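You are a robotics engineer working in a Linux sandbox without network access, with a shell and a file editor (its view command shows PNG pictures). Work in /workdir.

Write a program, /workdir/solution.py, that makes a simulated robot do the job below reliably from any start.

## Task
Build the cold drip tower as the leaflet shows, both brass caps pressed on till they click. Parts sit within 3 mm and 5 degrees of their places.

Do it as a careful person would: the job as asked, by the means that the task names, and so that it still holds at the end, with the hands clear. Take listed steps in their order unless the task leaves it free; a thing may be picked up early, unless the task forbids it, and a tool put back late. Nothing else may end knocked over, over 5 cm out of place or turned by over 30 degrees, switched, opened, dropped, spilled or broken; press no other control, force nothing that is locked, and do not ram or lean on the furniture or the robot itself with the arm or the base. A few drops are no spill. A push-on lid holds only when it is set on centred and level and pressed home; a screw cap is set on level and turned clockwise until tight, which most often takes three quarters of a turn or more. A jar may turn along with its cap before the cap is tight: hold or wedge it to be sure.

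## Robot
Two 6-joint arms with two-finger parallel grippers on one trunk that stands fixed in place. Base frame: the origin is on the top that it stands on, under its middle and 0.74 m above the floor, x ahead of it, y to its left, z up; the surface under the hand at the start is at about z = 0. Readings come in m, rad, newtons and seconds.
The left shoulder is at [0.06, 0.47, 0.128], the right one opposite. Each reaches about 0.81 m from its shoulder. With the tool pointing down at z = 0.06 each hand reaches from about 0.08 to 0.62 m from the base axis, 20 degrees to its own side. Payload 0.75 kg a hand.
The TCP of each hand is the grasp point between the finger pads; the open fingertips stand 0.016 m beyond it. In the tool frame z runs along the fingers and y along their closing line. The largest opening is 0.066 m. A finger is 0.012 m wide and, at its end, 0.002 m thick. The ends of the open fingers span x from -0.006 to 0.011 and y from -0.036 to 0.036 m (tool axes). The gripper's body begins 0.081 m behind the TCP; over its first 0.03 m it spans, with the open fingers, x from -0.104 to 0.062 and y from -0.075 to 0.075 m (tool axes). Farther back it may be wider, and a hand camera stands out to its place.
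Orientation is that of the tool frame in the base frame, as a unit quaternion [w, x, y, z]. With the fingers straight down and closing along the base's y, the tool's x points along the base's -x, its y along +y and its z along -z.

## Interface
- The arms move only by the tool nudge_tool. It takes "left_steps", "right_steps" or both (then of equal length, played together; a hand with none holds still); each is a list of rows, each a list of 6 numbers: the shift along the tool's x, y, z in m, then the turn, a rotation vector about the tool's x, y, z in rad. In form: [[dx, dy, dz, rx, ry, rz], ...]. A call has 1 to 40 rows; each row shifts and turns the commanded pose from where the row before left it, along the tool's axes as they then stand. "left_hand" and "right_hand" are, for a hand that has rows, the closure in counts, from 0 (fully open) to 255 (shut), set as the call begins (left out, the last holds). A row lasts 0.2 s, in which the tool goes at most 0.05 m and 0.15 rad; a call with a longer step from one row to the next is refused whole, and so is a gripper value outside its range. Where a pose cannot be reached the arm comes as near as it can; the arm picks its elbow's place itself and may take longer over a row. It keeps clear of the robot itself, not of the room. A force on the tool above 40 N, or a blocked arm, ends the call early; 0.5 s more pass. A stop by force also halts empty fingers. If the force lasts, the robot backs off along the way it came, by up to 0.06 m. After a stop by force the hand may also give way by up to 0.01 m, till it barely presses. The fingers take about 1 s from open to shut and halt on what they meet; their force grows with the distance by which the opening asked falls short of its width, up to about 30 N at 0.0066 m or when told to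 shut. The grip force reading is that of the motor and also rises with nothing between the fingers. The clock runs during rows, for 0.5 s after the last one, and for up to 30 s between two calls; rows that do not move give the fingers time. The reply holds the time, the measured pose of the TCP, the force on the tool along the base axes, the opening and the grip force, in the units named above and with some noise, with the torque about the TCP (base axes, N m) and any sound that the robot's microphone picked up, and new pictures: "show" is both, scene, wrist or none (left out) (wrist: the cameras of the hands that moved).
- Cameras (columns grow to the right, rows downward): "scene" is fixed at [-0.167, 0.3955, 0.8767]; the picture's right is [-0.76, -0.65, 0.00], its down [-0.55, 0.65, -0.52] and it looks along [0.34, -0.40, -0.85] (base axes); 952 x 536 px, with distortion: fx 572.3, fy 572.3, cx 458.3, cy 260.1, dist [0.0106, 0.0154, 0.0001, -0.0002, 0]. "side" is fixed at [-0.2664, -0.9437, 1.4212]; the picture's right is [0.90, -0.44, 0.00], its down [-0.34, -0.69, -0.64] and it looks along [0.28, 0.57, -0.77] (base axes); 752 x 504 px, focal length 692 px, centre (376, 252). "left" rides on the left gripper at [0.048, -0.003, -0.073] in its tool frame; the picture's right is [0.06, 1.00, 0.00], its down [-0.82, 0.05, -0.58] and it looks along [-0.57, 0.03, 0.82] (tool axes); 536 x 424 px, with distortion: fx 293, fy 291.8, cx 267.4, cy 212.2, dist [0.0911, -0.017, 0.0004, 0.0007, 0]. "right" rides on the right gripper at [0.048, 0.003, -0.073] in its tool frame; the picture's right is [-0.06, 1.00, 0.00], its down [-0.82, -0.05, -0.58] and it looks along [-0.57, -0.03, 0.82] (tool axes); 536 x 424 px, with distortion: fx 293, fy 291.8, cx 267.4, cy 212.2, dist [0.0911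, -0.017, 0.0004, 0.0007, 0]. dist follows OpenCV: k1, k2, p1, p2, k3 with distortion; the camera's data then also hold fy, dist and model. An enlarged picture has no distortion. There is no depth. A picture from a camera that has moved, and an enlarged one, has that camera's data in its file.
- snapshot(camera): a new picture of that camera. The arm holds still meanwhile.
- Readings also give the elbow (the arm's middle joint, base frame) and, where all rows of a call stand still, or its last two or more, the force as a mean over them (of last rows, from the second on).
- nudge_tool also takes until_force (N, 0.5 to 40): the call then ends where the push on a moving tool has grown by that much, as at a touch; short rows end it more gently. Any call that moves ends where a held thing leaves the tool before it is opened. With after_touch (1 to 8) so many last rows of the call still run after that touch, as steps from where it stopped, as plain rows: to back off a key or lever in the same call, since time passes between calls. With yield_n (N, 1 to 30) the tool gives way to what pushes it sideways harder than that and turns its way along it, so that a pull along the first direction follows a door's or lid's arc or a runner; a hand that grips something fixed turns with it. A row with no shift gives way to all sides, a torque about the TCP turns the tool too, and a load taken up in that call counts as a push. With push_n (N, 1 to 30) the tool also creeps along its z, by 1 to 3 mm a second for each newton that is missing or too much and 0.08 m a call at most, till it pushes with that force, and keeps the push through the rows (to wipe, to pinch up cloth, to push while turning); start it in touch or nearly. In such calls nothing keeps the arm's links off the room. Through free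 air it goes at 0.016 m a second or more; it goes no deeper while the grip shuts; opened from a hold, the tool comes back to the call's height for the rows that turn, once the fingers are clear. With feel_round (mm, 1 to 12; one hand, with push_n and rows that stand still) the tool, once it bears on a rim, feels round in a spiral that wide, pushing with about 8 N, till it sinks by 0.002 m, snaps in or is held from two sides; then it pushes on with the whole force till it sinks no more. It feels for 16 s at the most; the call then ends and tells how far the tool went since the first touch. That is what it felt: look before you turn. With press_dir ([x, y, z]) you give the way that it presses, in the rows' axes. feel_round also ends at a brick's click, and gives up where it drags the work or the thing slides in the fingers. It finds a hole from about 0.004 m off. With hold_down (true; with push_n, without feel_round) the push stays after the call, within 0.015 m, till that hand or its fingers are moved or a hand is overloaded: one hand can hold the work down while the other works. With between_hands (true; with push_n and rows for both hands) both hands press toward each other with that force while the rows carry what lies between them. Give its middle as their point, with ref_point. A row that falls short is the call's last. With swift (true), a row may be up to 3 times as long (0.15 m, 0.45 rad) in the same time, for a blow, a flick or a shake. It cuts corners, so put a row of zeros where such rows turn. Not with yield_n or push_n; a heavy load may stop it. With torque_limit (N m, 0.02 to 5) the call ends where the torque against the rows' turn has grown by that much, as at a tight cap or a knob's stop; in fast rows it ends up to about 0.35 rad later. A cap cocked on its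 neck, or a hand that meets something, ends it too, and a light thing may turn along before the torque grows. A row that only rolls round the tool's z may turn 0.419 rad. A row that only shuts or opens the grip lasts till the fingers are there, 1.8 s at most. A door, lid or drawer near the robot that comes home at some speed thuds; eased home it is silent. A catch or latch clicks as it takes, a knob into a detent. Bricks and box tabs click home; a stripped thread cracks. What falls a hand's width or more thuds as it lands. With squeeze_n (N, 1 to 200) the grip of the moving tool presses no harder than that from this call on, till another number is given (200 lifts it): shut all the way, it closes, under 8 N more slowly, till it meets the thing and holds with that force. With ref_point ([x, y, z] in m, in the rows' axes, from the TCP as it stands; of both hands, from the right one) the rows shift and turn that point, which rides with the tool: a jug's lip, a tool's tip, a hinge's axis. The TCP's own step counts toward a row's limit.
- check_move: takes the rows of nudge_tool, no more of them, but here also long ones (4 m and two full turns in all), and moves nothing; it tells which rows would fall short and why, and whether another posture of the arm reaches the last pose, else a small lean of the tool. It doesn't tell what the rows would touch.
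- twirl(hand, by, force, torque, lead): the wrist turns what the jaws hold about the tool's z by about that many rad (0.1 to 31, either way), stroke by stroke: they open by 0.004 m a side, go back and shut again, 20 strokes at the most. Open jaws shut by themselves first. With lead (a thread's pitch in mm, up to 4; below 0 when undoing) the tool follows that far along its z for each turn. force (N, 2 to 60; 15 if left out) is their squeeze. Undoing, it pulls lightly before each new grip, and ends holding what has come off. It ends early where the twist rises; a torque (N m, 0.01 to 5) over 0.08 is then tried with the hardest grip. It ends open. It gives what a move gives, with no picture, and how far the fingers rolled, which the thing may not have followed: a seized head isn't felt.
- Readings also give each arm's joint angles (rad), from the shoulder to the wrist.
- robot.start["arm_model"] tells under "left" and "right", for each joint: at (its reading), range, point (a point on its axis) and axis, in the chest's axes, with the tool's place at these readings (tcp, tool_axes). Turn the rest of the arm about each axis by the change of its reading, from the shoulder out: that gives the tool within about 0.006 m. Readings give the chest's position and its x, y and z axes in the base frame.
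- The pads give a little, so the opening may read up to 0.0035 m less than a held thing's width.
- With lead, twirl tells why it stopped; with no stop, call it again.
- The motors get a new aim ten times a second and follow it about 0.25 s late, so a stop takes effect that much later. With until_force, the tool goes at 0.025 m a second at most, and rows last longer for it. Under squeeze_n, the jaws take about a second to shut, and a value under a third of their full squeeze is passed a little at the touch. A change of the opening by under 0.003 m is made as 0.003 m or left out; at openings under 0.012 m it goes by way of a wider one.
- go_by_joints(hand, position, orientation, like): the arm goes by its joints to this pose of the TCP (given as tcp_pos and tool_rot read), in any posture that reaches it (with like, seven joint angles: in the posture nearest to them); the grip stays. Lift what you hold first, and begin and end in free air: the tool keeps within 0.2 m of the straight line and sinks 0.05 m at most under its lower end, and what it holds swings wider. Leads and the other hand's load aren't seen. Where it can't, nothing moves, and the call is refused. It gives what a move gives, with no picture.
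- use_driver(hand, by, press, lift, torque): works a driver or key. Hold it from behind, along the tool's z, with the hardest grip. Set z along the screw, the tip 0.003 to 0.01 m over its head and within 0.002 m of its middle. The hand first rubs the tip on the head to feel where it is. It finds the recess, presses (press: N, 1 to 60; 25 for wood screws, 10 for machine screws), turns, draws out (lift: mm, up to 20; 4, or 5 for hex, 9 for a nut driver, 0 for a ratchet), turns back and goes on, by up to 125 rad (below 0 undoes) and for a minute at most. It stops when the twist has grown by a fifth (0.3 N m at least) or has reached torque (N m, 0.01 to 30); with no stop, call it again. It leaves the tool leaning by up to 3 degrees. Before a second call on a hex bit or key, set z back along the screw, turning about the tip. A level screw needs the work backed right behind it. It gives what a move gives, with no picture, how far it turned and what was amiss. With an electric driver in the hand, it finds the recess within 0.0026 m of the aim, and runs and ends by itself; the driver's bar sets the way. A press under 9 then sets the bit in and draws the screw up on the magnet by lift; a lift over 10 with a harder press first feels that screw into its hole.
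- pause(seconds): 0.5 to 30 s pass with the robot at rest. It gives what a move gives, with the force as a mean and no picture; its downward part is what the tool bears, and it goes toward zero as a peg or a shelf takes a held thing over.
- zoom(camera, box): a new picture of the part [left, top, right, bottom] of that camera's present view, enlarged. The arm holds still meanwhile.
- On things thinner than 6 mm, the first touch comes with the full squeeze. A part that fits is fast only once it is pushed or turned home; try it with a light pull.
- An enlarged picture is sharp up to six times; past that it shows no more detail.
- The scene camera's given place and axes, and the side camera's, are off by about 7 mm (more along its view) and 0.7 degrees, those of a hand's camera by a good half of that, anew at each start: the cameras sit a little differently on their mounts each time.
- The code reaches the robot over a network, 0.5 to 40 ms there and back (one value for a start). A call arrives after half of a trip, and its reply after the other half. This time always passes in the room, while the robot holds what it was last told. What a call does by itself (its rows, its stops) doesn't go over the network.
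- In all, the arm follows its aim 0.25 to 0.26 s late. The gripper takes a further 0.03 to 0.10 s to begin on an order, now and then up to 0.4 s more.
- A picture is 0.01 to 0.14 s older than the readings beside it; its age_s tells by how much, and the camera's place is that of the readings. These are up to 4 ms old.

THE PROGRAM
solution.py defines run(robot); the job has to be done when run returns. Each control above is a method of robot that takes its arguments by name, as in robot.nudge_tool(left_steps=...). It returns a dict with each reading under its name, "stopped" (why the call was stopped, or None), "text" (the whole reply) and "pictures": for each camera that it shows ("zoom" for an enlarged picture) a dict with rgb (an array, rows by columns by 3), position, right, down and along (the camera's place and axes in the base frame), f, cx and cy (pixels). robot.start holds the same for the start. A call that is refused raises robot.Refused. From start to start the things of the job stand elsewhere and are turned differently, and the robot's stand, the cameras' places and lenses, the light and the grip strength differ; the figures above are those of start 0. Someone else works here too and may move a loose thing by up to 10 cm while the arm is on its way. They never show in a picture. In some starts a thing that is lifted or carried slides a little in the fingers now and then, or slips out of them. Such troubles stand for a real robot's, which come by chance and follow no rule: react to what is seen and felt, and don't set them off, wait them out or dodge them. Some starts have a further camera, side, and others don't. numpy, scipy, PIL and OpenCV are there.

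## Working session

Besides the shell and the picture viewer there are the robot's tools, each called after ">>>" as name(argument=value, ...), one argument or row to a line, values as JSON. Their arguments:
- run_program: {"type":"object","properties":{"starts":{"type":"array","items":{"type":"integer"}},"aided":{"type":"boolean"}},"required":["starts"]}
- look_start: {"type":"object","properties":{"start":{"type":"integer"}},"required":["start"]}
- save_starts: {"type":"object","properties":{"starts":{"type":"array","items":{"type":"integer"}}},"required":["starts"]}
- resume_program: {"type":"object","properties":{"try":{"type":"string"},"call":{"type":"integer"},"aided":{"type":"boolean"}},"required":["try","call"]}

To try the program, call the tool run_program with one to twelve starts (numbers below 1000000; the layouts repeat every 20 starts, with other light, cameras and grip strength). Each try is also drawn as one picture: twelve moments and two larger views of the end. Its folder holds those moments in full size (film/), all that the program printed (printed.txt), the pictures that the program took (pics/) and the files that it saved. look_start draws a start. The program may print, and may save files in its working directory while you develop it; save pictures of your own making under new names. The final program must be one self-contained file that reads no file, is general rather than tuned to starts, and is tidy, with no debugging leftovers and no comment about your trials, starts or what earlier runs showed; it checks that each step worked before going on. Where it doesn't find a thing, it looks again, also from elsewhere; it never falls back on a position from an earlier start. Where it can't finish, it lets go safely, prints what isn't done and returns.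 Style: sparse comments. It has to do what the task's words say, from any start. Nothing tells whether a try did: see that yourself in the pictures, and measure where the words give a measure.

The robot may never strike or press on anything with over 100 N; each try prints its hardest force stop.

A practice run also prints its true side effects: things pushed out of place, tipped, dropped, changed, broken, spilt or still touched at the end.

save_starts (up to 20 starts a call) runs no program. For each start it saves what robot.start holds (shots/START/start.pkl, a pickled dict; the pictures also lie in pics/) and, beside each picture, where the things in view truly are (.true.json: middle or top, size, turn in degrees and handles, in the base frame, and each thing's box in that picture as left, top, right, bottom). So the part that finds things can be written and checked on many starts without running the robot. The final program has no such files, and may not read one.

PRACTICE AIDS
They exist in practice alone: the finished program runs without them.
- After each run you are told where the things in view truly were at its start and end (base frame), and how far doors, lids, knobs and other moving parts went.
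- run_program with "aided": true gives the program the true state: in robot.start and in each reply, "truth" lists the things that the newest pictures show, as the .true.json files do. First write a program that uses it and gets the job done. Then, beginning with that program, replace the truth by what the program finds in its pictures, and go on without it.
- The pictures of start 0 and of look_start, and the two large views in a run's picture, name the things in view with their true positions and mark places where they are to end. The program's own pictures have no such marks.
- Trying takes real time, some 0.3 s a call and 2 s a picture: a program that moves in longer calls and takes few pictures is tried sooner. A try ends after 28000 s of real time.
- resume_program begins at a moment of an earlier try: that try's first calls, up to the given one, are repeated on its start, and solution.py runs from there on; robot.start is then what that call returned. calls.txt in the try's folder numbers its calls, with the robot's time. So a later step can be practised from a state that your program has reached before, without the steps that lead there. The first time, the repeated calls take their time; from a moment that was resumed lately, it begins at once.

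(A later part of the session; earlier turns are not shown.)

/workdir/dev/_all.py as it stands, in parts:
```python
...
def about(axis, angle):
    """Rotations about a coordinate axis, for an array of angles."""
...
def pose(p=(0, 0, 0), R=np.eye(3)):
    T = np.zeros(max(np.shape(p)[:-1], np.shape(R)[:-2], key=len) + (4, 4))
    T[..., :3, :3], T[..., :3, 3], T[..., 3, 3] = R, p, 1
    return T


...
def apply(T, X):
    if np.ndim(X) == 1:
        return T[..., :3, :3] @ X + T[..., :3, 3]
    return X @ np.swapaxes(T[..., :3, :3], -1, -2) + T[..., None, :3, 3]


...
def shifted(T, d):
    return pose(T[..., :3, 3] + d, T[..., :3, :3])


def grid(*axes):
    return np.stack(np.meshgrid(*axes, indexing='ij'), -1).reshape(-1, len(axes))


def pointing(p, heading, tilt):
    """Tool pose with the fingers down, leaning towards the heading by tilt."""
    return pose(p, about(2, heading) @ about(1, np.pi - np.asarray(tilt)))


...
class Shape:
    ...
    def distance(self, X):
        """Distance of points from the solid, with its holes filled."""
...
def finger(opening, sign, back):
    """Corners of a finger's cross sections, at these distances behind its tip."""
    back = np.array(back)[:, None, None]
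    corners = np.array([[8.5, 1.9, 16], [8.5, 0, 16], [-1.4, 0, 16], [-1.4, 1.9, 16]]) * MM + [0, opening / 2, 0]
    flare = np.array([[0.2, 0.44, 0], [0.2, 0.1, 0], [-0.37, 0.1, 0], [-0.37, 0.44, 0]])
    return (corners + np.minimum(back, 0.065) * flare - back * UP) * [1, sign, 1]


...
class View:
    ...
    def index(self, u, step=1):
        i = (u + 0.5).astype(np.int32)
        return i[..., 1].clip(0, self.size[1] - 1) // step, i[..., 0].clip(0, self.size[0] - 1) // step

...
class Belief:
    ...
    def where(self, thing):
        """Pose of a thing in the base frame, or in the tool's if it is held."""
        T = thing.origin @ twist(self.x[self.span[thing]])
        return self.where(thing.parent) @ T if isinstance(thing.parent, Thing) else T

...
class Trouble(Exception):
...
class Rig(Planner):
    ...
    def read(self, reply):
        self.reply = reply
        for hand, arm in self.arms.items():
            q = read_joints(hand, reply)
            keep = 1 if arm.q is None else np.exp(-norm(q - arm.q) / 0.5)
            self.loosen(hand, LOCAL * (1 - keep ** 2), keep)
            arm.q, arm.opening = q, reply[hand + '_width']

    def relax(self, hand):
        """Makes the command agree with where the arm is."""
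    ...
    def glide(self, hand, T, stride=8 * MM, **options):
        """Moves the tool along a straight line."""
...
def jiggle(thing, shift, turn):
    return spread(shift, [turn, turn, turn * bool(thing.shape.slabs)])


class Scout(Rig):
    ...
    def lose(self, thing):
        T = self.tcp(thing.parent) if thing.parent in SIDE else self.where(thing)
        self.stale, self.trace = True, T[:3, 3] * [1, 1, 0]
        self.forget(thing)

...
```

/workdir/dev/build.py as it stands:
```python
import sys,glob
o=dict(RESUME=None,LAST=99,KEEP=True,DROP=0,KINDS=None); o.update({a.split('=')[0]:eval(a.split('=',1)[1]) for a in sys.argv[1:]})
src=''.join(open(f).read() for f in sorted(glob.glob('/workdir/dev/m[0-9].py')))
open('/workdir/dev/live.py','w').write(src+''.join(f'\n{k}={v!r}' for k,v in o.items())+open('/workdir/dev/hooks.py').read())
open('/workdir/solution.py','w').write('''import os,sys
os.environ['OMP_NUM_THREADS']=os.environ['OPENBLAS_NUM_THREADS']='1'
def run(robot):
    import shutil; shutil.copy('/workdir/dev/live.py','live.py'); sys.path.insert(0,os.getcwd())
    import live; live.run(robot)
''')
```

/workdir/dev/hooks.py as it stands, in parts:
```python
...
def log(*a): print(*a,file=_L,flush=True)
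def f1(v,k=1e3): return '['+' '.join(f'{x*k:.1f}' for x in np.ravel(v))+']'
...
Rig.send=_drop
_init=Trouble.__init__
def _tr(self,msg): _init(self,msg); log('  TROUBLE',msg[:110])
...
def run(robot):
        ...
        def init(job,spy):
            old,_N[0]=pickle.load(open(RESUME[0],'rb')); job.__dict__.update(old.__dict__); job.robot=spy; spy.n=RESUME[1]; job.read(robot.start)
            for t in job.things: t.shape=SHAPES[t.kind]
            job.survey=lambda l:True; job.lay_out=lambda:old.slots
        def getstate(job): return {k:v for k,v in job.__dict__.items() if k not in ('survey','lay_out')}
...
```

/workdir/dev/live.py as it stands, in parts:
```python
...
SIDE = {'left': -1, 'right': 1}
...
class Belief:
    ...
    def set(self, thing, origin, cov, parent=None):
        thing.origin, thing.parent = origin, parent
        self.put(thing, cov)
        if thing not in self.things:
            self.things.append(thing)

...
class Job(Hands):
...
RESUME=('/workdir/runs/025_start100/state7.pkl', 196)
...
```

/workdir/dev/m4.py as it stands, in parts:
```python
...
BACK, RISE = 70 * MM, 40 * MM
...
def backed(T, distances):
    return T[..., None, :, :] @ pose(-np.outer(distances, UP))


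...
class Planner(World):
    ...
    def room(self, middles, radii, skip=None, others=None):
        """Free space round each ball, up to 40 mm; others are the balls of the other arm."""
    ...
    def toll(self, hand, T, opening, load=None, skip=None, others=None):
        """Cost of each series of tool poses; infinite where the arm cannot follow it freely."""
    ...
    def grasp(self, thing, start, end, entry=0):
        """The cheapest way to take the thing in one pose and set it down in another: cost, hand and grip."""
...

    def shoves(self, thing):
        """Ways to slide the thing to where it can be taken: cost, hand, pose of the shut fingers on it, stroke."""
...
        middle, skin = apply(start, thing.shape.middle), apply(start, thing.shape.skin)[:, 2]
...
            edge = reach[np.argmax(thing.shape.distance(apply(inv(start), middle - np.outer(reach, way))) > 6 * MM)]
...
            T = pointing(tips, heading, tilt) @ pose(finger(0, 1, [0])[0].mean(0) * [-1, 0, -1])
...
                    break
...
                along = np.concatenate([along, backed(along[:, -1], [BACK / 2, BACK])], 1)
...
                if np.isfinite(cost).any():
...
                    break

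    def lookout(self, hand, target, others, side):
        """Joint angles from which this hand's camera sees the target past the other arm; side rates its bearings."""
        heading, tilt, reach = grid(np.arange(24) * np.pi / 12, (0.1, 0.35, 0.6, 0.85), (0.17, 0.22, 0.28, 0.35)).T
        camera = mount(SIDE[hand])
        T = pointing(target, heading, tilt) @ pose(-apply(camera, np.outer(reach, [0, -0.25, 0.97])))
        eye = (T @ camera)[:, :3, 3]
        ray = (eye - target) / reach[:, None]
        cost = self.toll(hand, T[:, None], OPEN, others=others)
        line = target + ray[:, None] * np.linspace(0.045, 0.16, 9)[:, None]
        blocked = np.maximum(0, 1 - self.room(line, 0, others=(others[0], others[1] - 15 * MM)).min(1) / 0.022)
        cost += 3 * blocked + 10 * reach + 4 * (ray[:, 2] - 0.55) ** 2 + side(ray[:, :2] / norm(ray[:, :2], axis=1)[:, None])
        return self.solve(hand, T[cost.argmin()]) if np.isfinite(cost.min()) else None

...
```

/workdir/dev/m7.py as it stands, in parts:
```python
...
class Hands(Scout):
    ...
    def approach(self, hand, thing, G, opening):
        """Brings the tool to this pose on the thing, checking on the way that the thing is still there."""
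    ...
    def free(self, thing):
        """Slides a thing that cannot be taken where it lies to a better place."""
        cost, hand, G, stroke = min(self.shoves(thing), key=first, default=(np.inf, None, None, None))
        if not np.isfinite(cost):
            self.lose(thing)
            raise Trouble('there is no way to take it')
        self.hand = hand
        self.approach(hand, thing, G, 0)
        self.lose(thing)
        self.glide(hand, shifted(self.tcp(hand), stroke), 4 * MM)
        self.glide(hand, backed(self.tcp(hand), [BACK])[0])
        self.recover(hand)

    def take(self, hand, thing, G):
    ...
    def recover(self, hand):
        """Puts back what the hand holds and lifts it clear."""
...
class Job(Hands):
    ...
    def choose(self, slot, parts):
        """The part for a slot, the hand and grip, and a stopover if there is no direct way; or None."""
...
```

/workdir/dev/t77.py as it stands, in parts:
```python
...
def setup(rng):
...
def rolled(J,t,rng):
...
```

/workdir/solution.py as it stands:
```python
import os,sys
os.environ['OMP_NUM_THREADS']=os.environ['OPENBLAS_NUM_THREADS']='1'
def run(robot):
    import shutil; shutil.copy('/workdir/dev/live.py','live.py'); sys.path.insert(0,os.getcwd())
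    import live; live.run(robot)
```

```bash
cd /workdir/dev; python3 - <<'E'
s=open('m4.py').read(); i=s.index('    def shoves(self'); j=s.index('    def lookout(')
s=s[:i]+'''    def shoves(self, thing):
        """Ways to slide the thing to where it can be taken: cost, hand, pose of the shut fingers on it, stroke."""
        start, reach, turns = self.where(thing), np.arange(0, 0.12, 2 * MM), np.arange(24) * np.pi / 12
        middle, skin = apply(start, thing.shape.middle), apply(start, thing.shape.skin)[:, 2]
        foot, heights = np.r_[middle[:2], skin.min()], (5 * MM, min(0.7 * np.ptp(skin), 14 * MM))
        heading, tilt, behind, height = grid(turns[::2], (-0.75, -0.4, 0, 0.4, 0.75), (0, 5 * MM, 12 * MM), heights).T
        for way, hand in itertools.product(about(2, turns)[..., 0], SIDE):
            edge = reach[np.argmax(thing.shape.distance(apply(inv(start), middle - np.outer(reach, way))) > 6 * MM)]
            tips = foot - np.outer(edge + behind, way) + np.outer(height, UP)
            T = pointing(tips, heading, tilt) @ pose(finger(0, 1, [0])[0].mean(0) * [-1, 0, -1])
            entry = self.toll(hand, backed(T, [0, BACK / 4, BACK / 2, BACK]), 0) + 100 * (height + behind)
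            good = np.isfinite(entry)
            for length in (30 * MM, 60 * MM, 100 * MM) if good.any() else ():
                path, end = np.outer(np.linspace(0.1, 1.1, 11), way * length), shifted(start, way * length)
                if min(self.air(thing, shifted(start, step + UP * 3 * MM)) for step in path) < -0.5 * MM:
                    break
                strokes = np.outer(behind[good] + length, way)
                along = pose(strokes[:, None] * np.linspace(0, 1, 7)[:, None]) @ T[good, None]
                along = np.concatenate([along, backed(along[:, -1], [BACK / 2, BACK])], 1)
                cost = entry[good] + self.toll(hand, along, 0, skip=thing) + 30 * length
                cost += 5 * (self.room(foot + path, 0, thing).max() > 2 * MM) + self.grasp(thing, end, end)[0]
                if np.isfinite(cost).any():
                    yield cost.min(), hand, inv(start) @ T[good][cost.argmin()], strokes[cost.argmin()]
                    break

'''+s[j:]
open('m4.py','w').write(s)
E
cat > t78.py <<'E'
from t77 import *
for n in map(int,sys.argv[1:]):
    rng=np.random.default_rng(n); st,J,s,t=setup(rng); T=rolled(J,t,rng); J.set(t,T,jiggle(t,1,1)); t0=time.time()
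    O=sorted(J.shoves(t),key=first); print(n,t.kind,len(O),[(round(c,1),h[0],(k[:2]*1e3).round().tolist()) for c,h,G,k in O[:3]],'axis in base',(inv(J.where(J.base))@T)[:3,2].round(2),round(time.time()-t0),flush=True)
E
python3 -c "import lib"; (timeout 500 python3 t78.py 43 56 47 73 240 > /tmp/a1.txt & timeout 500 python3 t78.py 213 252 247 0 223 > /tmp/a2.txt; wait); cat /tmp/a1.txt /tmp/a2.txt
```

```text
43 cap 0 [] axis in base [-0.68 -0.73  0.  ] 9
56 cap 0 [] axis in base [ 0.96 -0.28  0.  ] 10
47 cap 3 [(np.float64(6.6), 'l', [42.0, -42.0]), (np.float64(7.1), 'l', [50.0, -87.0]), (np.float64(8.9), 'l', [52.0, -30.0])] axis in base [ 0.15 -0.99  0.  ] 9
73 pale post 3 [(np.float64(6.4), 'r', [15.0, 26.0]), (np.float64(8.1), 'r', [0.0, 30.0]), (np.float64(10.9), 'r', [9.0, 34.0])] axis in base [ 1.   -0.05  0.  ] 6
240 cap 3 [(np.float64(7.6), 'l', [-30.0, -52.0]), (np.float64(11.0), 'l', [-21.0, -21.0]), (np.float64(11.2), 'l', [-26.0, -97.0])] axis in base [-0.46  0.89  0.  ] 7
213 cap 0 [] axis in base [0.96 0.29 0.  ] 11
252 pale post 1 [(np.float64(9.2), 'r', [-100.0, 0.0])] axis in base [-0.98 -0.18  0.  ] 10
247 cap 4 [(np.float64(8.9), 'r', [21.0, -21.0]), (np.float64(9.6), 'r', [15.0, -26.0]), (np.float64(10.1), 'r', [16.0, -58.0])] axis in base [-0.99  0.11  0.  ] 6
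0 cap 12 [(np.float64(4.8), 'r', [29.0, -8.0]), (np.float64(4.9), 'r', [26.0, -15.0]), (np.float64(5.2), 'r', [21.0, -21.0])] axis in base [-0.09 -1.    0.  ] 7
223 glass 4 [(np.float64(6.7), 'r', [-36.0, 21.0]), (np.float64(7.9), 'r', [-30.0, 30.0]), (np.float64(13.6), 'r', [74.0, -74.0])] axis in base [ 0.93 -0.37  0.  ] 19
```

```bash
cd /workdir/dev; cat > t79.py <<'E'
from t77 import *
for n in map(int,sys.argv[1:]):
    rng=np.random.default_rng(n); st,J,s,t=setup(rng); T=rolled(J,t,rng); J.set(t,T,jiggle(t,1,1)); self=J; thing=t
    B=J.where(J.base); print(n,'base',(B[:3,3]*1e3).round(),'yaw',np.degrees(np.arctan2(B[1,0],B[0,0])).round(),'cap',(apply(T,t.shape.middle)*1e3).round())
    start, reach, turns = self.where(thing), np.arange(0, 0.12, 2 * MM), np.arange(24) * np.pi / 12
    middle, skin = apply(start, thing.shape.middle), apply(start, thing.shape.skin)[:, 2]
    foot, heights = np.r_[middle[:2], skin.min()], (5 * MM, min(0.7 * np.ptp(skin), 14 * MM))
    heading, tilt, behind, height = grid(turns[::2], (-0.75, -0.4, 0, 0.4, 0.75), (0, 5 * MM, 12 * MM), heights).T
    for k,way in enumerate(about(2, turns)[..., 0]):
        out=''
        edge = reach[np.argmax(thing.shape.distance(apply(inv(start), middle - np.outer(reach, way))) > 6 * MM)]
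        tips = foot - np.outer(edge + behind, way) + np.outer(height, UP)
        P = pointing(tips, heading, tilt) @ pose(finger(0, 1, [0])[0].mean(0) * [-1, 0, -1])
        for hand in SIDE:
            entry = self.toll(hand, backed(P, [0, BACK / 4, BACK / 2, BACK]), 0); out+=f' {hand[0]}{np.isfinite(entry).sum()}'
        if out==' l0 r0': continue
        for length in (.03,.06,.1):
            path, end = np.outer(np.linspace(0.1, 1.1, 11), way * length), shifted(start, way * length)
            out+=f' | air {min(self.air(thing, shifted(start, step + UP * 3 * MM)) for step in path)*1e3:.1f} g {self.grasp(thing, end, end)[0]:.1f}'
        print('  ',k*15,(B[:3,:3].T@way)[:2].round(2),out)
E
python3 t79.py 43 56 213
```

```text
43 base [306. -23.  -0.] yaw 140.0 cap [ 340. -146.   10.]
   30 [-0.34 -0.94]  l0 r1 | air -1.0 g inf | air -0.8 g inf | air 0.0 g inf
   90 [ 0.64 -0.77]  l0 r4 | air -6.9 g inf | air -6.9 g inf | air -6.9 g inf
   105 [ 0.82 -0.57]  l0 r20 | air -5.9 g inf | air -7.9 g inf | air -9.0 g inf
   120 [ 0.94 -0.34]  l0 r24 | air -0.6 g inf | air -6.9 g inf | air -6.9 g inf
   135 [ 1.   -0.09]  l0 r23 | air 3.0 g inf | air 3.0 g inf | air 1.1 g inf
   150 [0.98 0.17]  l0 r21 | air 2.5 g inf | air 3.0 g inf | air 3.0 g inf
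   165 [0.91 0.42]  l0 r26 | air 1.8 g inf | air 2.3 g inf | air 3.0 g inf
   180 [0.77 0.64]  l0 r31 | air 0.6 g inf | air 0.1 g inf | air -0.2 g inf
   195 [0.57 0.82]  l0 r28 | air -6.1 g inf | air -5.6 g inf | air -6.5 g inf
   210 [0.34 0.94]  l0 r24 | air -6.9 g inf | air -6.3 g inf | air -6.0 g inf
   225 [0.09 1.  ]  l0 r22 | air -6.6 g inf | air -6.6 g inf | air -5.9 g inf
   240 [-0.17  0.98]  l0 r3 | air -6.6 g inf | air -6.6 g inf | air -5.4 g inf
   255 [-0.42  0.91]  l0 r2 | air -7.7 g inf | air -6.9 g inf | air -6.9 g inf
   270 [-0.64  0.77]  l0 r3 | air -6.8 g inf | air -6.8 g inf | air -6.5 g inf
   285 [-0.82  0.57]  l0 r1 | air -6.5 g inf | air -6.5 g inf | air -6.9 g inf
   300 [-0.94  0.34]  l0 r2 | air -6.5 g inf | air -6.5 g inf | air -6.0 g inf
   330 [-0.98 -0.17]  l0 r2 | air -6.4 g inf | air -6.3 g inf | air -6.7 g inf
   345 [-0.91 -0.42]  l0 r2 | air -5.4 g inf | air -7.0 g inf | air -6.5 g inf
56 base [298. -19.   0.] yaw -37.0 cap [312.  48.  10.]
   120 [-0.92  0.39]  l7 r0 | air 2.3 g inf | air -3.6 g inf | air -5.7 g inf
   135 [-0.99  0.14]  l38 r0 | air 1.6 g inf | air 2.0 g inf | air -6.4 g inf
   150 [-0.99 -0.12]  l43 r0 | air -1.9 g inf | air -5.5 g inf | air -4.8 g inf
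   165 [-0.93 -0.38]  l43 r0 | air -7.3 g inf | air -7.3 g inf | air -7.3 g 8.0
   180 [-0.8 -0.6]  l44 r0 | air -7.6 g inf | air -6.9 g inf | air -7.0 g inf
   195 [-0.61 -0.79]  l57 r0 | air -7.4 g inf | air -7.4 g inf | air -7.7 g inf
   210 [-0.39 -0.92]  l67 r0 | air -7.9 g inf | air -7.7 g inf | air -6.9 g inf
   225 [-0.14 -0.99]  l72 r0 | air -6.9 g inf | air -6.9 g inf | air -6.9 g inf
   240 [ 0.12 -0.99]  l72 r0 | air -7.3 g inf | air -8.5 g inf | air -8.5 g inf
   255 [ 0.38 -0.93]  l79 r0 | air -7.6 g inf | air -9.0 g inf | air -9.0 g inf
   270 [ 0.6 -0.8]  l73 r0 | air -7.1 g inf | air -9.0 g inf | air -9.0 g inf
   285 [ 0.79 -0.61]  l57 r0 | air -6.9 g inf | air -6.9 g inf | air -7.2 g inf
   300 [ 0.92 -0.39]  l42 r0 | air -7.5 g inf | air -6.9 g inf | air -6.9 g inf
   315 [ 0.99 -0.14]  l42 r0 | air -2.7 g inf | air -6.1 g inf | air -7.7 g inf
   330 [0.99 0.12]  l39 r0 | air 1.5 g inf | air 1.9 g inf | air 2.4 g inf
   345 [0.93 0.38]  l6 r0 | air 2.3 g inf | air 3.0 g inf | air 3.0 g inf
213 base [335. -22.   0.] yaw -44.0 cap [385.  19.  10.]
   105 [-0.86  0.51]  l1 r0 | air 2.5 g inf | air 3.0 g inf | air -6.0 g inf
   120 [-0.96  0.27]  l15 r0 | air 1.8 g inf | air 2.6 g inf | air -6.3 g inf
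   135 [-1.    0.02]  l17 r0 | air 1.1 g inf | air 1.1 g inf | air 1.2 g inf
   150 [-0.97 -0.24]  l27 r0 | air -5.2 g inf | air -6.9 g inf | air -7.7 g inf
   165 [-0.87 -0.49]  l32 r0 | air -6.9 g inf | air -6.9 g inf | air -6.9 g inf
   180 [-0.72 -0.7 ]  l37 r0 | air -7.6 g inf | air -7.6 g inf | air -6.9 g inf
   195 [-0.51 -0.86]  l39 r0 | air -7.7 g inf | air -7.1 g inf | air -7.7 g inf
   210 [-0.27 -0.96]  l43 r0 | air -6.9 g inf | air -9.0 g inf | air -9.0 g inf
   225 [-0.02 -1.  ]  l47 r0 | air -7.4 g inf | air -9.0 g inf | air -9.0 g inf
   240 [ 0.24 -0.97]  l46 r0 | air -7.0 g inf | air -9.0 g inf | air -9.0 g inf
   255 [ 0.49 -0.87]  l47 r0 | air -6.9 g inf | air -6.9 g inf | air -6.9 g inf
   270 [ 0.7  -0.72]  l48 r0 | air -7.2 g inf | air -6.9 g inf | air -6.9 g inf
   285 [ 0.86 -0.51]  l45 r0 | air -7.2 g inf | air -6.9 g inf | air -7.0 g inf
   300 [ 0.96 -0.27]  l42 r0 | air -6.2 g inf | air -7.8 g inf | air -7.4 g inf
   315 [ 1.   -0.02]  l33 r0 | air 0.5 g inf | air -0.0 g inf | air -0.4 g inf
   330 [0.97 0.24]  l28 r0 | air 1.7 g inf | air 2.5 g inf | air 3.0 g inf
   345 [0.87 0.49]  l6 r0 | air 2.5 g inf | air 3.0 g inf | air -5.2 g inf
```

```bash
cd /workdir/dev; python3 - <<'E'
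def sub(f,a,b):
    s=open(f).read(); assert s.count(a)==1,(f,a,s.count(a)); open(f,'w').write(s.replace(a,b))
sub('m4.py','''                cost += 5 * (self.room(foot + path, 0, thing).max() > 2 * MM) + self.grasp(thing, end, end)[0]
                if np.isfinite(cost).any():
                    yield cost.min(), hand, inv(start) @ T[good][cost.argmin()], strokes[cost.argmin()]
                    break
''','''                if np.isfinite(cost).any():
                    brink = self.room(foot + path, 0, thing).max() > 2 * MM
                    headroom = self.room(foot + way * length + UP * 0.15, 0.11, thing)
                    cost += 5 * brink + min(self.grasp(thing, end, end)[0], 40 - 300 * headroom)
                    yield cost.min(), hand, inv(start) @ T[good][cost.argmin()], strokes[cost.argmin()]
''')
sub('m4.py','Ways to slide the thing to where it can be taken: cost,','Ways to slide the thing to a more open place: cost,')
sub('m7.py','''        cost, hand, G, stroke = min(self.shoves(thing), key=first, default=(np.inf, None, None, None))
        if not np.isfinite(cost):
            self.lose(thing)
            raise Trouble('there is no way to take it')
        self.hand = hand
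        self.approach(hand, thing, G, 0)
        self.lose(thing)
        self.glide(hand, shifted(self.tcp(hand), stroke), 4 * MM)
        self.glide(hand, backed(self.tcp(hand), [BACK])[0])
        self.recover(hand)
''','''        options = list(self.shoves(thing))
        if not options:
            self.lose(thing)
            raise Trouble('there is no way to take it')
        _, hand, G, stroke = min(options, key=first)
        self.hand = hand
        self.approach(hand, thing, G, 0)
        self.lose(thing)
        self.glide(hand, shifted(self.tcp(hand), stroke), 4 * MM)
        self.glide(hand, backed(self.tcp(hand), [BACK])[0])
        self.recover(hand)
''')
E
cat > t78.py <<'E'
from t77 import *
for n in map(int,sys.argv[1:]):
    rng=np.random.default_rng(n); st,J,s,t=setup(rng); T=rolled(J,t,rng); J.set(t,T,jiggle(t,1,1)); t0=time.time(); out=''
    for k in range(4):
        O=sorted(J.shoves(t),key=first)
        if not O: out+=' X'; break
        c,h,G,k=O[0]; k=k/norm(k)*max(x for x in (.03,.06,.1) if x<norm(k)+1e-6); T=shifted(T,k); J.set(t,T,jiggle(t,1,1))
        out+=f' {c:.1f}{h[0]}->{(apply(T,t.shape.middle)[:2]*1e3).round()}'
        r=J.choose(s,[t])
        if r: out+=' d' if r[-1] is None else ' s'; break
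    print(n,t.kind,out,round(time.time()-t0),flush=True)
E
python3 -c "import lib"; (timeout 550 python3 t78.py 43 56 47 73 240 27 > /tmp/a1.txt & timeout 550 python3 t78.py 213 252 247 0 223 51 > /tmp/a2.txt; wait); cat /tmp/a1.txt /tmp/a2.txt
```

```text
43 cap  65.2r->[ 318. -124.] X 39
56 cap  55.9l->[408.  22.] 5.2l->[416.  51.] s 59
47 cap  6.6l->[376.  20.] d 10
73 pale post  6.4r->[ 368. -319.] d 12
240 cap  7.6l->[459.  45.] d 9
27 cap  5.8l->[426.  62.] s 20
213 cap  56.8l->[369.  77.] 5.5l->[398.  85.] d 49
252 pale post  9.2r->[ 223. -166.] d 10
247 cap  8.9r->[ 347. -411.] s 22
0 cap  4.8r->[ 323. -425.] d 12
223 glass  6.5r->[  37. -300.] d 23
51 needle  7.7r->[ 438. -114.] s 33
```

```bash
cd /workdir/dev; python3 - <<'E'
s=open('hooks.py').read()
s=s.replace("            job.survey=lambda l:True;","            if len(RESUME)>2:\n                for h in SIDE: job.relax(h)\n            job.survey=lambda l:True;")
open('hooks.py','w').write(s)
E
sed -n 354,364p ../runs/025_start91/calls.txt; python3 build.py "RESUME=('/workdir/runs/025_start91/state12.pkl',364,1)" LAST=13
```

```text
354 508.9 s nudge_tool
355 509.8 s nudge_tool
356 511.8 s nudge_tool
357 513.3 s nudge_tool
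358 514.0 s go_by_joints
359 515.5 s nudge_tool
360 516.9 s nudge_tool
361 520.0 s nudge_tool
362 527.1 s nudge_tool
363 527.1 s snapshot
364 531.5 s nudge_tool
```

>>> resume_program(
  try="025_start91",
  call=364,
)

```text
start 91: the program ran to its end; ended at 569 s after 28 calls; force stops 0; side effects: none; picture: runs/030_start91/film.png
truly, at the start (base frame, m): drip tower base middle [0.265, -0.014, 0.017], turned -64.0 degrees; long dark post middle [0.361, 0.339, 0.064], turned -88.0 degrees; short pale post middle [0.368, -0.31, 0.057], turned -90.0 degrees; wooden deck middle [0.432, 0.277, 0.015], turned -88.0 degrees; long dark post middle [0.364, 0.279, 0.064], turned -88.0 degrees; short pale post middle [0.368, -0.37, 0.057], turned -90.0 degrees; wooden deck middle [0.436, -0.305, 0.015], turned -90.0 degrees; glass carafe middle [0.362, 0.179, 0.04], turned -88.0 degrees; white carafe lid middle [0.183, 0.223, 0.012], turned 179.0 degrees; amber coffee chamber middle [0.296, 0.313, 0.037], turned -89.0 degrees; filter plunger middle [0.291, 0.227, 0.037], turned -88.0 degrees; black chamber lid middle [0.211, 0.299, 0.017], turned 103.0 degrees; blue water glass middle [0.268, -0.22, 0.04], turned -90.0 degrees; drip needle middle [0.33, -0.378, 0.051], turned -173.0 degrees; blue lid middle [0.268, -0.33, 0.017], turned -90.0 degrees; brass cap middle [0.39, 0.107, 0.01], turned -1.0 degrees
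truly, at the end (base frame, m): drip tower base middle [0.265, -0.014, 0.017], turned -64.0 degrees; long dark post middle [0.234, 0.051, 0.074], turned -130.0 degrees; short pale post middle [0.234, 0.051, 0.161], turned 3.0 degrees; wooden deck middle [0.265, -0.014, 0.109], turned -65.0 degrees; long dark post middle [0.295, -0.079, 0.074], turned -144.0 degrees; short pale post middle [0.296, -0.079, 0.161], turned -51.0 degrees; wooden deck middle [0.265, -0.014, 0.189], turned -64.0 degrees; glass carafe middle [0.265, -0.014, 0.044], turned -103.0 degrees; white carafe lid middle [0.265, -0.015, 0.075], turned -66.0 degrees; amber coffee chamber middle [0.265, -0.014, 0.129], turned -113.0 degrees; filter plunger middle [0.264, -0.015, 0.145], turned -139.0 degrees; black chamber lid middle [0.265, -0.014, 0.157], turned 173.0 degrees; blue water glass middle [0.268, -0.22, 0.04], turned -90.0 degrees; drip needle middle [0.33, -0.378, 0.051], turned -173.0 degrees; blue lid middle [0.268, -0.33, 0.017], turned -90.0 degrees; brass cap middle [0.296, -0.079, 0.205], turned -13.0 degrees
```

```bash
cd /workdir; grep -v "^  look [0-9]* c[0-9]* t[0-9]*  *$" runs/030_start91/log.txt | cut -c1-260 | grep -v "find.* 0\.[01]"
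```

```text
 take left cap at [393.0 117.1 9.6] lean 90 tilt 1.35
  look 76 c368 t538  l:cap0.52
  look 77 c370 t541  l:cap0.41
  gripped width 18.4 force 33.0 inhand [13.3 0.0 10.4] ax [-55.8 -0.0 -12.9]
  look 78 c377 t554  inhand [13.8 0.2 10.0] ax [-55.4 -0.2 -14.8] off [-0.9 -1.1 48.3] [-0.5 1.2] l:cap0.49 r:cap0.59 r:cap0.51
   steer [27.0]  -> [0.6 0.6 23.5] [0.3 -0.5] F [2.0 -1.7 0.4]
   steer [18.0]  -> [-0.0 0.3 16.9] [-0.2 -0.0] F [1.5 -0.8 1.5]
  look 79 c381 t558  inhand [13.7 0.2 10.3] ax [-55.2 -0.3 -15.5] off [0.8 -0.1 16.2] [-0.6 0.6] l:cap0.51 r:cap0.47
   steer [10.2]  -> [0.0 -0.6 11.7] [-0.1 0.1] F [1.4 -0.3 1.7]
   steer [5.7]  -> [0.2 0.4 6.5] [0.1 0.1] F [0.3 -1.5 1.2]
   steer [1.5]  -> [0.3 0.6 2.8] [-0.3 -0.2] F [1.7 -0.4 0.6]
   !! 387 nudge_tool None ['heard: snap']
   pressed True [1.0 0.4 -0.4]
    glide gap [1.0 -1.2 2.7] [-0.2 -0.3 0.4] F [1.7 -2.9 -1.1] dq [0.9 -2.9 -4.5 0.2 -7.4 2.1] q [0.7 0.6 1.2 1.3 1.4 -1.8] cmd-q [-1.3 -47.9 -5.1 5.0 2.0 3.3]
  look 80 c392 t569  l:cap0.60 r:cap0.64 r:cap0.63
FILL 13 glass call 392 cpu 5
```

```bash
cd /workdir/dev; python3 - <<'E'
s=open('hooks.py').read()
s=s.replace("_init=Trouble.__init__","""_choose=Job.choose; _S=set()
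def _ch(self,slot,parts):
    if slot.kind in SHOVE and id(slot) not in _S: _S.add(id(slot)); return None
    return _choose(self,slot,parts)
Job.choose=_ch
_shoves=Job.shoves
def _sh(self,t):
    O=list(_shoves(self,t))
    if O: c,h,G,k=min(O,key=first); log('  shove',len(O),f'{c:.1f}',h,'middle',f1(apply(self.where(t),t.shape.middle)),'stroke',f1(k))
    return O
Job.shoves=_sh
_init=Trouble.__init__""")
open('hooks.py','w').write(s)
s=open('build.py').read(); s=s.replace("KINDS=None)","KINDS=None,SHOVE=())"); open('build.py','w').write(s)
E
python3 build.py "SHOVE=('cap','white lid','chamber','deck','glass','plunger','carafe')" KEEP=False
```

```text
(no output)
```

>>> run_program(
  starts=[91,97,82],
)

```text
start 91: the program ran to its end; ended at 1409 s after 736 calls; force stops 0; side effects: none; picture: runs/031_start91/film.png
truly, at the start (base frame, m): drip tower base middle [0.265, -0.014, 0.017], turned -64.0 degrees; long dark post middle [0.361, 0.339, 0.064], turned -88.0 degrees; short pale post middle [0.368, -0.31, 0.057], turned -90.0 degrees; wooden deck middle [0.432, 0.277, 0.015], turned -88.0 degrees; long dark post middle [0.364, 0.279, 0.064], turned -88.0 degrees; short pale post middle [0.368, -0.37, 0.057], turned -90.0 degrees; wooden deck middle [0.436, -0.305, 0.015], turned -90.0 degrees; glass carafe middle [0.362, 0.179, 0.04], turned -88.0 degrees; white carafe lid middle [0.183, 0.223, 0.012], turned 179.0 degrees; amber coffee chamber middle [0.296, 0.313, 0.037], turned -89.0 degrees; filter plunger middle [0.291, 0.227, 0.037], turned -88.0 degrees; black chamber lid middle [0.211, 0.299, 0.017], turned 103.0 degrees; blue water glass middle [0.268, -0.22, 0.04], turned -90.0 degrees; drip needle middle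 [0.33, -0.378, 0.051], turned -173.0 degrees; blue lid middle [0.268, -0.33, 0.017], turned -90.0 degrees; brass cap middle [0.39, 0.107, 0.01], turned -1.0 degrees
truly, at the end (base frame, m): drip tower base middle [0.265, -0.014, 0.017], turned -64.0 degrees; long dark post middle [0.296, -0.079, 0.074], turned -115.0 degrees; short pale post middle [0.234, 0.051, 0.161], turned -17.0 degrees; wooden deck middle [0.265, -0.014, 0.109], turned -64.0 degrees; long dark post middle [0.233, 0.051, 0.074], turned -124.0 degrees; short pale post middle [0.297, -0.079, 0.161], turned -69.0 degrees; wooden deck middle [0.265, -0.014, 0.189], turned -64.0 degrees; glass carafe middle [0.265, -0.015, 0.044], turned -102.0 degrees; white carafe lid middle [0.265, -0.015, 0.075], turned -93.0 degrees; amber coffee chamber middle [0.265, -0.014, 0.129], turned -117.0 degrees; filter plunger middle [0.265, -0.014, 0.145], turned -76.0 degrees; black chamber lid middle [0.266, -0.014, 0.157], turned 158.0 degrees; blue water glass middle [0.264, -0.014, 0.212], turned -102.0 degrees; drip needle middle [0.264, -0.014, 0.219], turned -137.0 degrees; blue lid middle [0.265, -0.014, 0.243], turned -125.0 degrees; brass cap middle [0.297, -0.079, 0.205], turned -8.0 degrees
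The tower is built and both caps have clicked.

start 97: the program ran to its end; ended at 1661 s after 835 calls; force stops 0; side effects: none; picture: runs/031_start97/film.png
truly, at the start (base frame, m): drip tower base middle [0.304, -0.001, 0.017], turned -31.0 degrees; long dark post middle [0.368, 0.33, 0.064], turned -90.0 degrees; short pale post middle [0.368, -0.31, 0.057], turned -90.0 degrees; wooden deck middle [0.436, 0.265, 0.015], turned -90.0 degrees; long dark post middle [0.368, 0.27, 0.064], turned -90.0 degrees; short pale post middle [0.368, -0.37, 0.057], turned -90.0 degrees; wooden deck middle [0.436, -0.305, 0.015], turned -90.0 degrees; glass carafe middle [0.363, 0.17, 0.04], turned -90.0 degrees; white carafe lid middle [0.282, 0.167, 0.017], turned -92.0 degrees; amber coffee chamber middle [0.293, 0.325, 0.037], turned -90.0 degrees; filter plunger middle [0.293, 0.245, 0.037], turned -90.0 degrees; black chamber lid middle [0.178, 0.217, 0.007], turned -95.0 degrees; blue water glass middle [0.158, -0.157, 0.03], turned 66.0 degrees; drip needle middle [0.329, -0.205, 0.051], turned 126.0 degrees; blue lid middle [0.268, -0.33, 0.017], turned -90.0 degrees; brass cap middle [0.447, 0.117, 0.021], turned 103.0 degrees
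truly, at the end (base frame, m): drip tower base middle [0.304, -0.001, 0.017], turned -31.0 degrees; long dark post middle [0.366, -0.039, 0.074], turned -104.0 degrees; short pale post middle [0.243, 0.036, 0.161], turned -16.0 degrees; wooden deck middle [0.305, -0.001, 0.189], turned -31.0 degrees; long dark post middle [0.243, 0.036, 0.074], turned -102.0 degrees; short pale post middle [0.366, -0.038, 0.161], turned -60.0 degrees; wooden deck middle [0.305, -0.001, 0.109], turned 149.0 degrees; glass carafe middle [0.305, -0.003, 0.044], turned -88.0 degrees; white carafe lid middle [0.305, -0.002, 0.075], turned -101.0 degrees; amber coffee chamber middle [0.305, -0.001, 0.129], turned -130.0 degrees; filter plunger middle [0.304, 0.0, 0.145], turned -87.0 degrees; black chamber lid middle [0.304, 0.0, 0.157], turned 21.0 degrees; blue water glass middle [0.304, -0.001, 0.212], turned 7.0 degrees; drip needle middle [0.304, -0.001, 0.219], turned -165.0 degrees; blue lid middle [0.304, -0.002, 0.243], turned 6.0 degrees; brass cap middle [0.243, 0.036, 0.205], turned 97.0 degrees
deck: the move was cut short: stopped in row 6 (right hand): the held thing left the tool; the commanded pose is now the measured one
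needle: the move was cut short: stopped in row 10 (right hand): the held thing left the tool; the commanded pose is now the measured one
The tower is built and both caps have clicked.

start 82: the program ran to its end; ended at 1446 s after 741 calls; force stops 0; side effects: none; picture: runs/031_start82/film.png
truly, at the start (base frame, m): drip tower base middle [0.234, -0.057, 0.017], turned 147.0 degrees; long dark post middle [0.368, 0.28, 0.064], turned -90.0 degrees; short pale post middle [0.368, -0.36, 0.057], turned -90.0 degrees; wooden deck middle [0.436, 0.215, 0.015], turned -90.0 degrees; long dark post middle [0.368, 0.22, 0.064], turned -90.0 degrees; short pale post middle [0.368, -0.42, 0.057], turned -90.0 degrees; wooden deck middle [0.436, -0.355, 0.015], turned -90.0 degrees; glass carafe middle [0.363, 0.12, 0.04], turned -90.0 degrees; white carafe lid middle [0.229, 0.103, 0.017], turned 13.0 degrees; amber coffee chamber middle [0.257, 0.371, 0.024], turned -4.0 degrees; filter plunger middle [0.293, 0.195, 0.037], turned -90.0 degrees; black chamber lid middle [0.144, 0.214, 0.007], turned 154.0 degrees; blue water glass middle [0.147, -0.211, 0.03], turned -31.0 degrees; drip needle middle [0.384, -0.21, 0.051], turned -134.0 degrees; blue lid middle [0.302, -0.444, 0.017], turned 1.0 degrees; brass cap middle [0.381, 0.04, 0.01], turned 7.0 degrees
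truly, at the end (base frame, m): drip tower base middle [0.234, -0.057, 0.017], turned 147.0 degrees; long dark post middle [0.294, -0.096, 0.074], turned -149.0 degrees; short pale post middle [0.173, -0.018, 0.161], turned 18.0 degrees; wooden deck middle [0.234, -0.057, 0.109], turned -33.0 degrees; long dark post middle [0.173, -0.018, 0.074], turned 170.0 degrees; short pale post middle [0.294, -0.096, 0.161], turned -40.0 degrees; wooden deck middle [0.235, -0.057, 0.189], turned -33.0 degrees; glass carafe middle [0.235, -0.057, 0.044], turned -137.0 degrees; white carafe lid middle [0.235, -0.057, 0.075], turned -13.0 degrees; amber coffee chamber middle [0.234, -0.057, 0.129], turned 152.0 degrees; filter plunger middle [0.233, -0.058, 0.145], turned -84.0 degrees; black chamber lid middle [0.234, -0.057, 0.157], turned -144.0 degrees; blue water glass middle [0.235, -0.056, 0.212], turned -66.0 degrees; drip needle middle [0.235, -0.057, 0.219], turned -88.0 degrees; blue lid middle [0.236, -0.057, 0.243], turned 142.0 degrees; brass cap middle [0.294, -0.096, 0.205], turned 59.0 degrees
The tower is built and both caps have clicked.
```

```bash
cd /workdir; for s in 91 97 82; do echo == $s; grep -h "FREE\|shove\|TROUBLE\| take \|RESCAN" runs/031_start$s/log.txt | grep -A3 "FREE\|TROUBLE" | grep -v "^--\|RESCAN\|shove from" | cut -c1-120; done
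```

```text
== 91
 FREE carafe [365.3 178.8 10.6] [-0.0 0.0 1.0]
  shove 45 3.0 right middle [365.2 178.9 40.6] stroke [7.8 29.0 0.0]
 FREE white lid [188.6 222.9 5.0] [-0.3 -0.0 1.0]
  shove 39 3.4 left middle [186.5 222.8 11.7] stroke [-0.0 -30.0 0.0]
 FREE deck [435.1 276.1 9.9] [0.0 -0.0 1.0]
  shove 47 3.2 left middle [435.1 276.1 14.9] stroke [30.0 0.0 0.0]
 FREE chamber [299.6 312.1 9.9] [0.0 0.0 1.0]
  shove 50 2.8 left middle [299.7 312.2 36.9] stroke [-15.0 -26.0 0.0]
 FREE plunger [293.8 225.9 10.6] [0.0 0.0 1.0]
  shove 67 3.1 left middle [293.8 225.9 37.6] stroke [-35.0 0.0 0.0]
 FREE deck [438.6 -305.8 9.8] [0.0 -0.0 1.0]
  shove 35 3.3 right middle [438.7 -305.8 14.8] stroke [21.2 -21.2 0.0]
 FREE cap [380.7 -192.0 10.2] [0.0 0.0 1.0]
  shove 56 3.1 right middle [380.8 -191.9 21.2] stroke [0.0 30.0 0.0]
 FREE cap [355.3 15.3 9.2] [-0.1 1.0 0.0]
  shove 49 5.0 left middle [354.0 26.2 9.5] stroke [26.0 -15.0 0.0]
 FREE glass [270.7 -220.3 10.6] [-0.0 -0.0 1.0]
  shove 63 2.8 right middle [270.6 -220.6 40.6] stroke [-30.0 0.0 0.0]
== 97
 FREE carafe [366.5 172.6 10.7] [-0.0 0.0 1.0]
  shove 44 3.0 right middle [366.4 172.7 40.7] stroke [-15.0 26.0 0.0]
 FREE white lid [285.1 169.4 9.9] [0.0 -0.0 1.0]
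  shove 94 3.0 left middle [285.1 169.4 16.9] stroke [-15.0 -26.0 0.0]
 FREE deck [439.3 268.0 9.9] [0.0 0.0 1.0]
  shove 42 3.3 left middle [439.3 268.0 14.9] stroke [30.0 0.0 0.0]
  TROUBLE the move was cut short: stopped in row 6 (right hand): the held thing left the tool; the commanded pose is now
 FREE chamber [295.3 327.5 9.9] [0.0 0.0 1.0]
  shove 60 2.9 left middle [295.5 327.6 36.9] stroke [-7.8 -29.0 0.0]
 FREE plunger [295.5 247.6 10.8] [0.0 0.0 1.0]
  shove 64 3.1 left middle [295.5 247.7 37.8] stroke [0.0 30.0 0.0]
 FREE deck [461.1 268.3 9.5] [0.0 0.0 1.0]
  shove 42 3.0 left middle [461.1 268.3 14.5] stroke [-7.8 -29.0 0.0]
 FREE cap [450.4 120.2 10.2] [0.0 0.0 1.0]
  shove 57 2.9 left middle [450.4 120.2 21.2] stroke [21.2 21.2 0.0]
 FREE cap [327.8 -410.0 9.2] [-0.0 -1.0 0.0]
  shove 39 4.2 right middle [327.4 -421.0 9.5] stroke [-30.0 0.0 0.0]
 FREE glass [161.6 -154.4 0.9] [0.0 -0.0 1.0]
  shove 52 3.0 right middle [161.8 -154.5 30.9] stroke [-7.8 29.0 0.0]
  TROUBLE the move was cut short: stopped in row 10 (right hand): the held thing left the tool; the commanded pose is no
 take right needle at [350.2 -171.4 25.5] lean 105 tilt 1.60
 take right needle at [115.7 -276.5 9.3] lean 95 tilt 1.20
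== 82
 FREE carafe [361.4 123.7 10.9] [-0.0 0.0 1.0]
  shove 63 2.9 right middle [361.2 123.8 40.9] stroke [17.5 30.3 0.0]
 FREE white lid [227.1 105.6 9.7] [-0.0 -0.0 1.0]
  shove 118 2.8 left middle [227.1 105.6 16.7] stroke [-21.2 -21.2 0.0]
 FREE deck [433.9 218.4 9.7] [0.0 0.0 1.0]
  shove 52 3.2 left middle [434.0 218.4 14.7] stroke [30.0 0.0 0.0]
 FREE chamber [252.8 346.4 23.2] [0.1 1.0 -0.0]
  shove 49 3.4 left middle [254.4 373.4 22.9] stroke [21.2 21.2 0.0]
 FREE plunger [291.0 197.8 10.8] [0.0 0.0 1.0]
  shove 93 3.1 left middle [291.0 197.8 37.8] stroke [15.0 26.0 0.0]
 FREE deck [436.5 -351.3 9.7] [0.0 -0.0 1.0]
  shove 34 3.3 right middle [436.5 -351.3 14.7] stroke [21.2 -21.2 0.0]
 FREE cap [379.9 54.0 9.2] [0.0 -1.0 0.0]
  shove 65 4.6 left middle [379.9 43.0 9.7] stroke [30.0 0.0 0.0]
 FREE cap [400.7 56.0 9.7] [0.2 -1.0 0.0]
  shove 72 4.6 left middle [403.2 45.3 9.8] stroke [29.0 -7.8 0.0]
 FREE glass [146.9 -208.1 0.8] [0.0 -0.0 1.0]
  shove 42 3.1 right middle [147.0 -208.3 30.8] stroke [-21.2 21.2 0.0]
```

```bash
cd /workdir; grep -n "FILL\|rescanned\|FREE\|shove from\| take " runs/031_start91/log.txt | sed -E "s/rescanned; missing (\[[^]]*\]).*(\('cap'[^)]*\)).*(\('cap'[^)]*\)).*/resc \1 \2 \3/" | cut -c1-150 | head -60
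```

```text
2:FILL 0 carafe call 35 cpu 32
3: FREE carafe [365.3 178.8 10.6] [-0.0 0.0 1.0]
5:  shove from right [355.9 144.1 24.6] [0.0 0.7 -0.7]
26: resc [] ('cap', '[380.6 -191.8 10.3]', 0) ('cap', '[354.8 15.0 9.5]', 87)
27: take left carafe at [370.2 206.2 10.2] lean 1 tilt 0.25
40:FILL 1 white lid call 87 cpu 103
41: FREE white lid [188.6 222.9 5.0] [-0.3 -0.0 1.0]
43:  shove from left [186.5 252.8 13.7] [0.0 0.0 -1.0]
62: resc [] ('cap', '[380.5 -192.0 10.3]', 0) ('cap', '[355.1 15.5 9.5]', 88)
63: take left white lid at [183.0 198.3 1.4] lean 5 tilt 0.50
75:FILL 2 dark post call 141 cpu 134
76: take left dark post at [365.0 338.6 10.2] lean 0 tilt 0.50
91:FILL 3 dark post call 163 cpu 140
92: take left dark post at [367.0 278.7 9.9] lean 0 tilt 0.25
106:FILL 4 deck call 185 cpu 145
107: FREE deck [435.1 276.1 9.9] [0.0 -0.0 1.0]
109:  shove from left [399.2 276.0 16.9] [0.0 -0.0 -1.0]
126: resc [] ('cap', '[380.6 -192.0 10.3]', 0) ('cap', '[355.2 15.3 9.4]', 89)
127: take left deck at [461.1 277.1 9.8] lean 0 tilt 0.25
142:FILL 5 chamber call 239 cpu 181
143: FREE chamber [299.6 312.1 9.9] [0.0 0.0 1.0]
145:  shove from left [315.7 339.9 23.8] [-0.3 -0.6 -0.7]
163: resc [] ('cap', '[380.7 -192.0 10.3]', 0) ('cap', '[355.3 15.3 9.4]', 89)
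164: take left chamber at [285.9 290.5 10.1] lean 0 tilt 0.25
181:FILL 6 plunger call 296 cpu 249
182: FREE plunger [293.8 225.9 10.6] [0.0 0.0 1.0]
184:  shove from left [310.9 225.9 24.5] [-0.4 0.0 -0.9]
201: resc [] ('cap', '[380.8 -192.1 10.3]', 0) ('cap', '[355.2 15.2 9.4]', 89)
202: take left plunger at [266.3 228.6 10.2] lean 0 tilt 0.50
218:FILL 7 black lid call 351 cpu 326
219: take left black lid at [214.5 298.0 10.1] lean 1 tilt 0.50
236:FILL 8 pale post call 377 cpu 332
237: take right pale post at [370.8 -310.9 10.2] lean 0 tilt 0.50
250:FILL 9 pale post call 399 cpu 338
251: take right pale post at [370.3 -370.8 10.2] lean 0 tilt 0.25
265:FILL 10 deck call 421 cpu 344
266: FREE deck [438.6 -305.8 9.8] [0.0 -0.0 1.0]
268:  shove from right [403.3 -270.4 16.9] [0.0 0.0 -1.0]
286: resc [] ('cap', '[380.7 -192.0 10.2]', 1) ('cap', '[355.4 15.2 9.1]', 88)
287: take right deck at [452.4 -313.8 9.8] lean 0 tilt 0.50
304:FILL 11 cap call 477 cpu 382
305: FREE cap [380.7 -192.0 10.2] [0.0 0.0 1.0]
307:  shove from right [380.8 -209.9 24.1] [0.0 -0.0 -1.0]
327: resc [] ('cap', '[355.3 15.3 9.2]', 88) ('cap', '[380.5 -166.8 10.1]', 0)
328: take right cap at [380.5 -166.8 10.1] lean 0 tilt 0.50
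346:FILL 12 cap call 534 cpu 442
347: FREE cap [355.3 15.3 9.2] [-0.1 1.0 0.0]
349:  shove from left [338.4 35.3 13.2] [-0.2 -0.3 -0.9]
367: rescanned; missing [] [('blue lid', '[270.4 -330.6 9.6]', 1), ('glass', '[270.8 -220.4 10.4]', 0), ('needle', '[332.5 -378.5 9.8]', 0), ('cap', '
368: take left cap at [373.5 20.9 10.1] lean 91 tilt 1.90
379: take left cap at [285.8 308.7 20.0] lean 90 tilt 0.90
395:FILL 13 glass call 609 cpu 524
396: FREE glass [270.7 -220.3 10.6] [-0.0 -0.0 1.0]
398:  shove from right [306.7 -220.6 15.4] [-0.4 0.0 -0.9]
417: rescanned; missing [] [('blue lid', '[270.7 -330.4 9.6]', 1), ('needle', '[332.5 -378.5 9.6]', 0), ('glass', '[247.9 -220.1 10.4]', 0)]
418: take right glass at [247.9 -220.1 10.4] lean 0 tilt 0.50
434:FILL 14 needle call 664 cpu 619
435: take right needle at [332.5 -378.5 9.5] lean 0 tilt 0.50
456:FILL 15 blue lid call 693 cpu 626
457: take right blue lid at [270.6 -330.3 9.5] lean 1 tilt 0.50
```

```bash
cd /workdir; sed -n 1,12p runs/031_start91/log.txt | cut -c1-160; python3 - <<'E'
import cv2,numpy as np
ims=[cv2.imread(f'runs/031_start91/l{n:03d}.jpg') for n in (1,2,3,6)]
cv2.imwrite('v/a.png',np.vstack([np.hstack(ims[:2]),np.hstack(ims[2:])]))
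E
```

```text
missing [] base [267.2 -14.6 0.0] [('white lid', '[188.3 223.1 4.9]', 17), ('cap', '[392.7 116.7 9.5]', 90)]
FILL 0 carafe call 35 cpu 32
 FREE carafe [365.3 178.8 10.6] [-0.0 0.0 1.0]
  shove 45 3.0 right middle [365.2 178.9 40.6] stroke [7.8 29.0 0.0]
  shove from right [355.9 144.1 24.6] [0.0 0.7 -0.7]
  look 1 c37 t69  r:carafe0.38
    glide gap [-1.7 -0.5 0.8] [0.1 0.0 -0.1] F [-3.5 -5.2 0.2] dq [2.0 -7.1 11.3 2.7 -5.4 -0.8] q [1.0 0.8 1.0 0.6 0.8 -0.9] cmd-q [3.9 -11.9 -5.1 1.3 -0.7 2.2]
  look 2 c39 t71  r:carafe0.40
    glide gap [1.0 0.8 3.2] [0.2 0.1 -0.1] F [4.4 6.8 0.4] dq [-1.2 1.3 -11.8 -1.0 7.8 5.7] q [1.0 0.8 1.0 0.6 0.8 -0.8] cmd-q [-3.8 -45.4 -7.5 1.9 3.6 2.5]
    glide gap [0.8 -0.5 1.9] [0.4 -0.4 0.1] F [-0.3 -1.1 -1.8] dq [-1.6 -6.7 8.9 3.8 -8.6 -9.1] q [1.0 0.8 0.9 0.5 1.0 -0.7] cmd-q [2.4 -52.7 -4.1 0.3 -7.8 -0.6
 RESCAN ['carafe']
  look 3 c46 t90  
```

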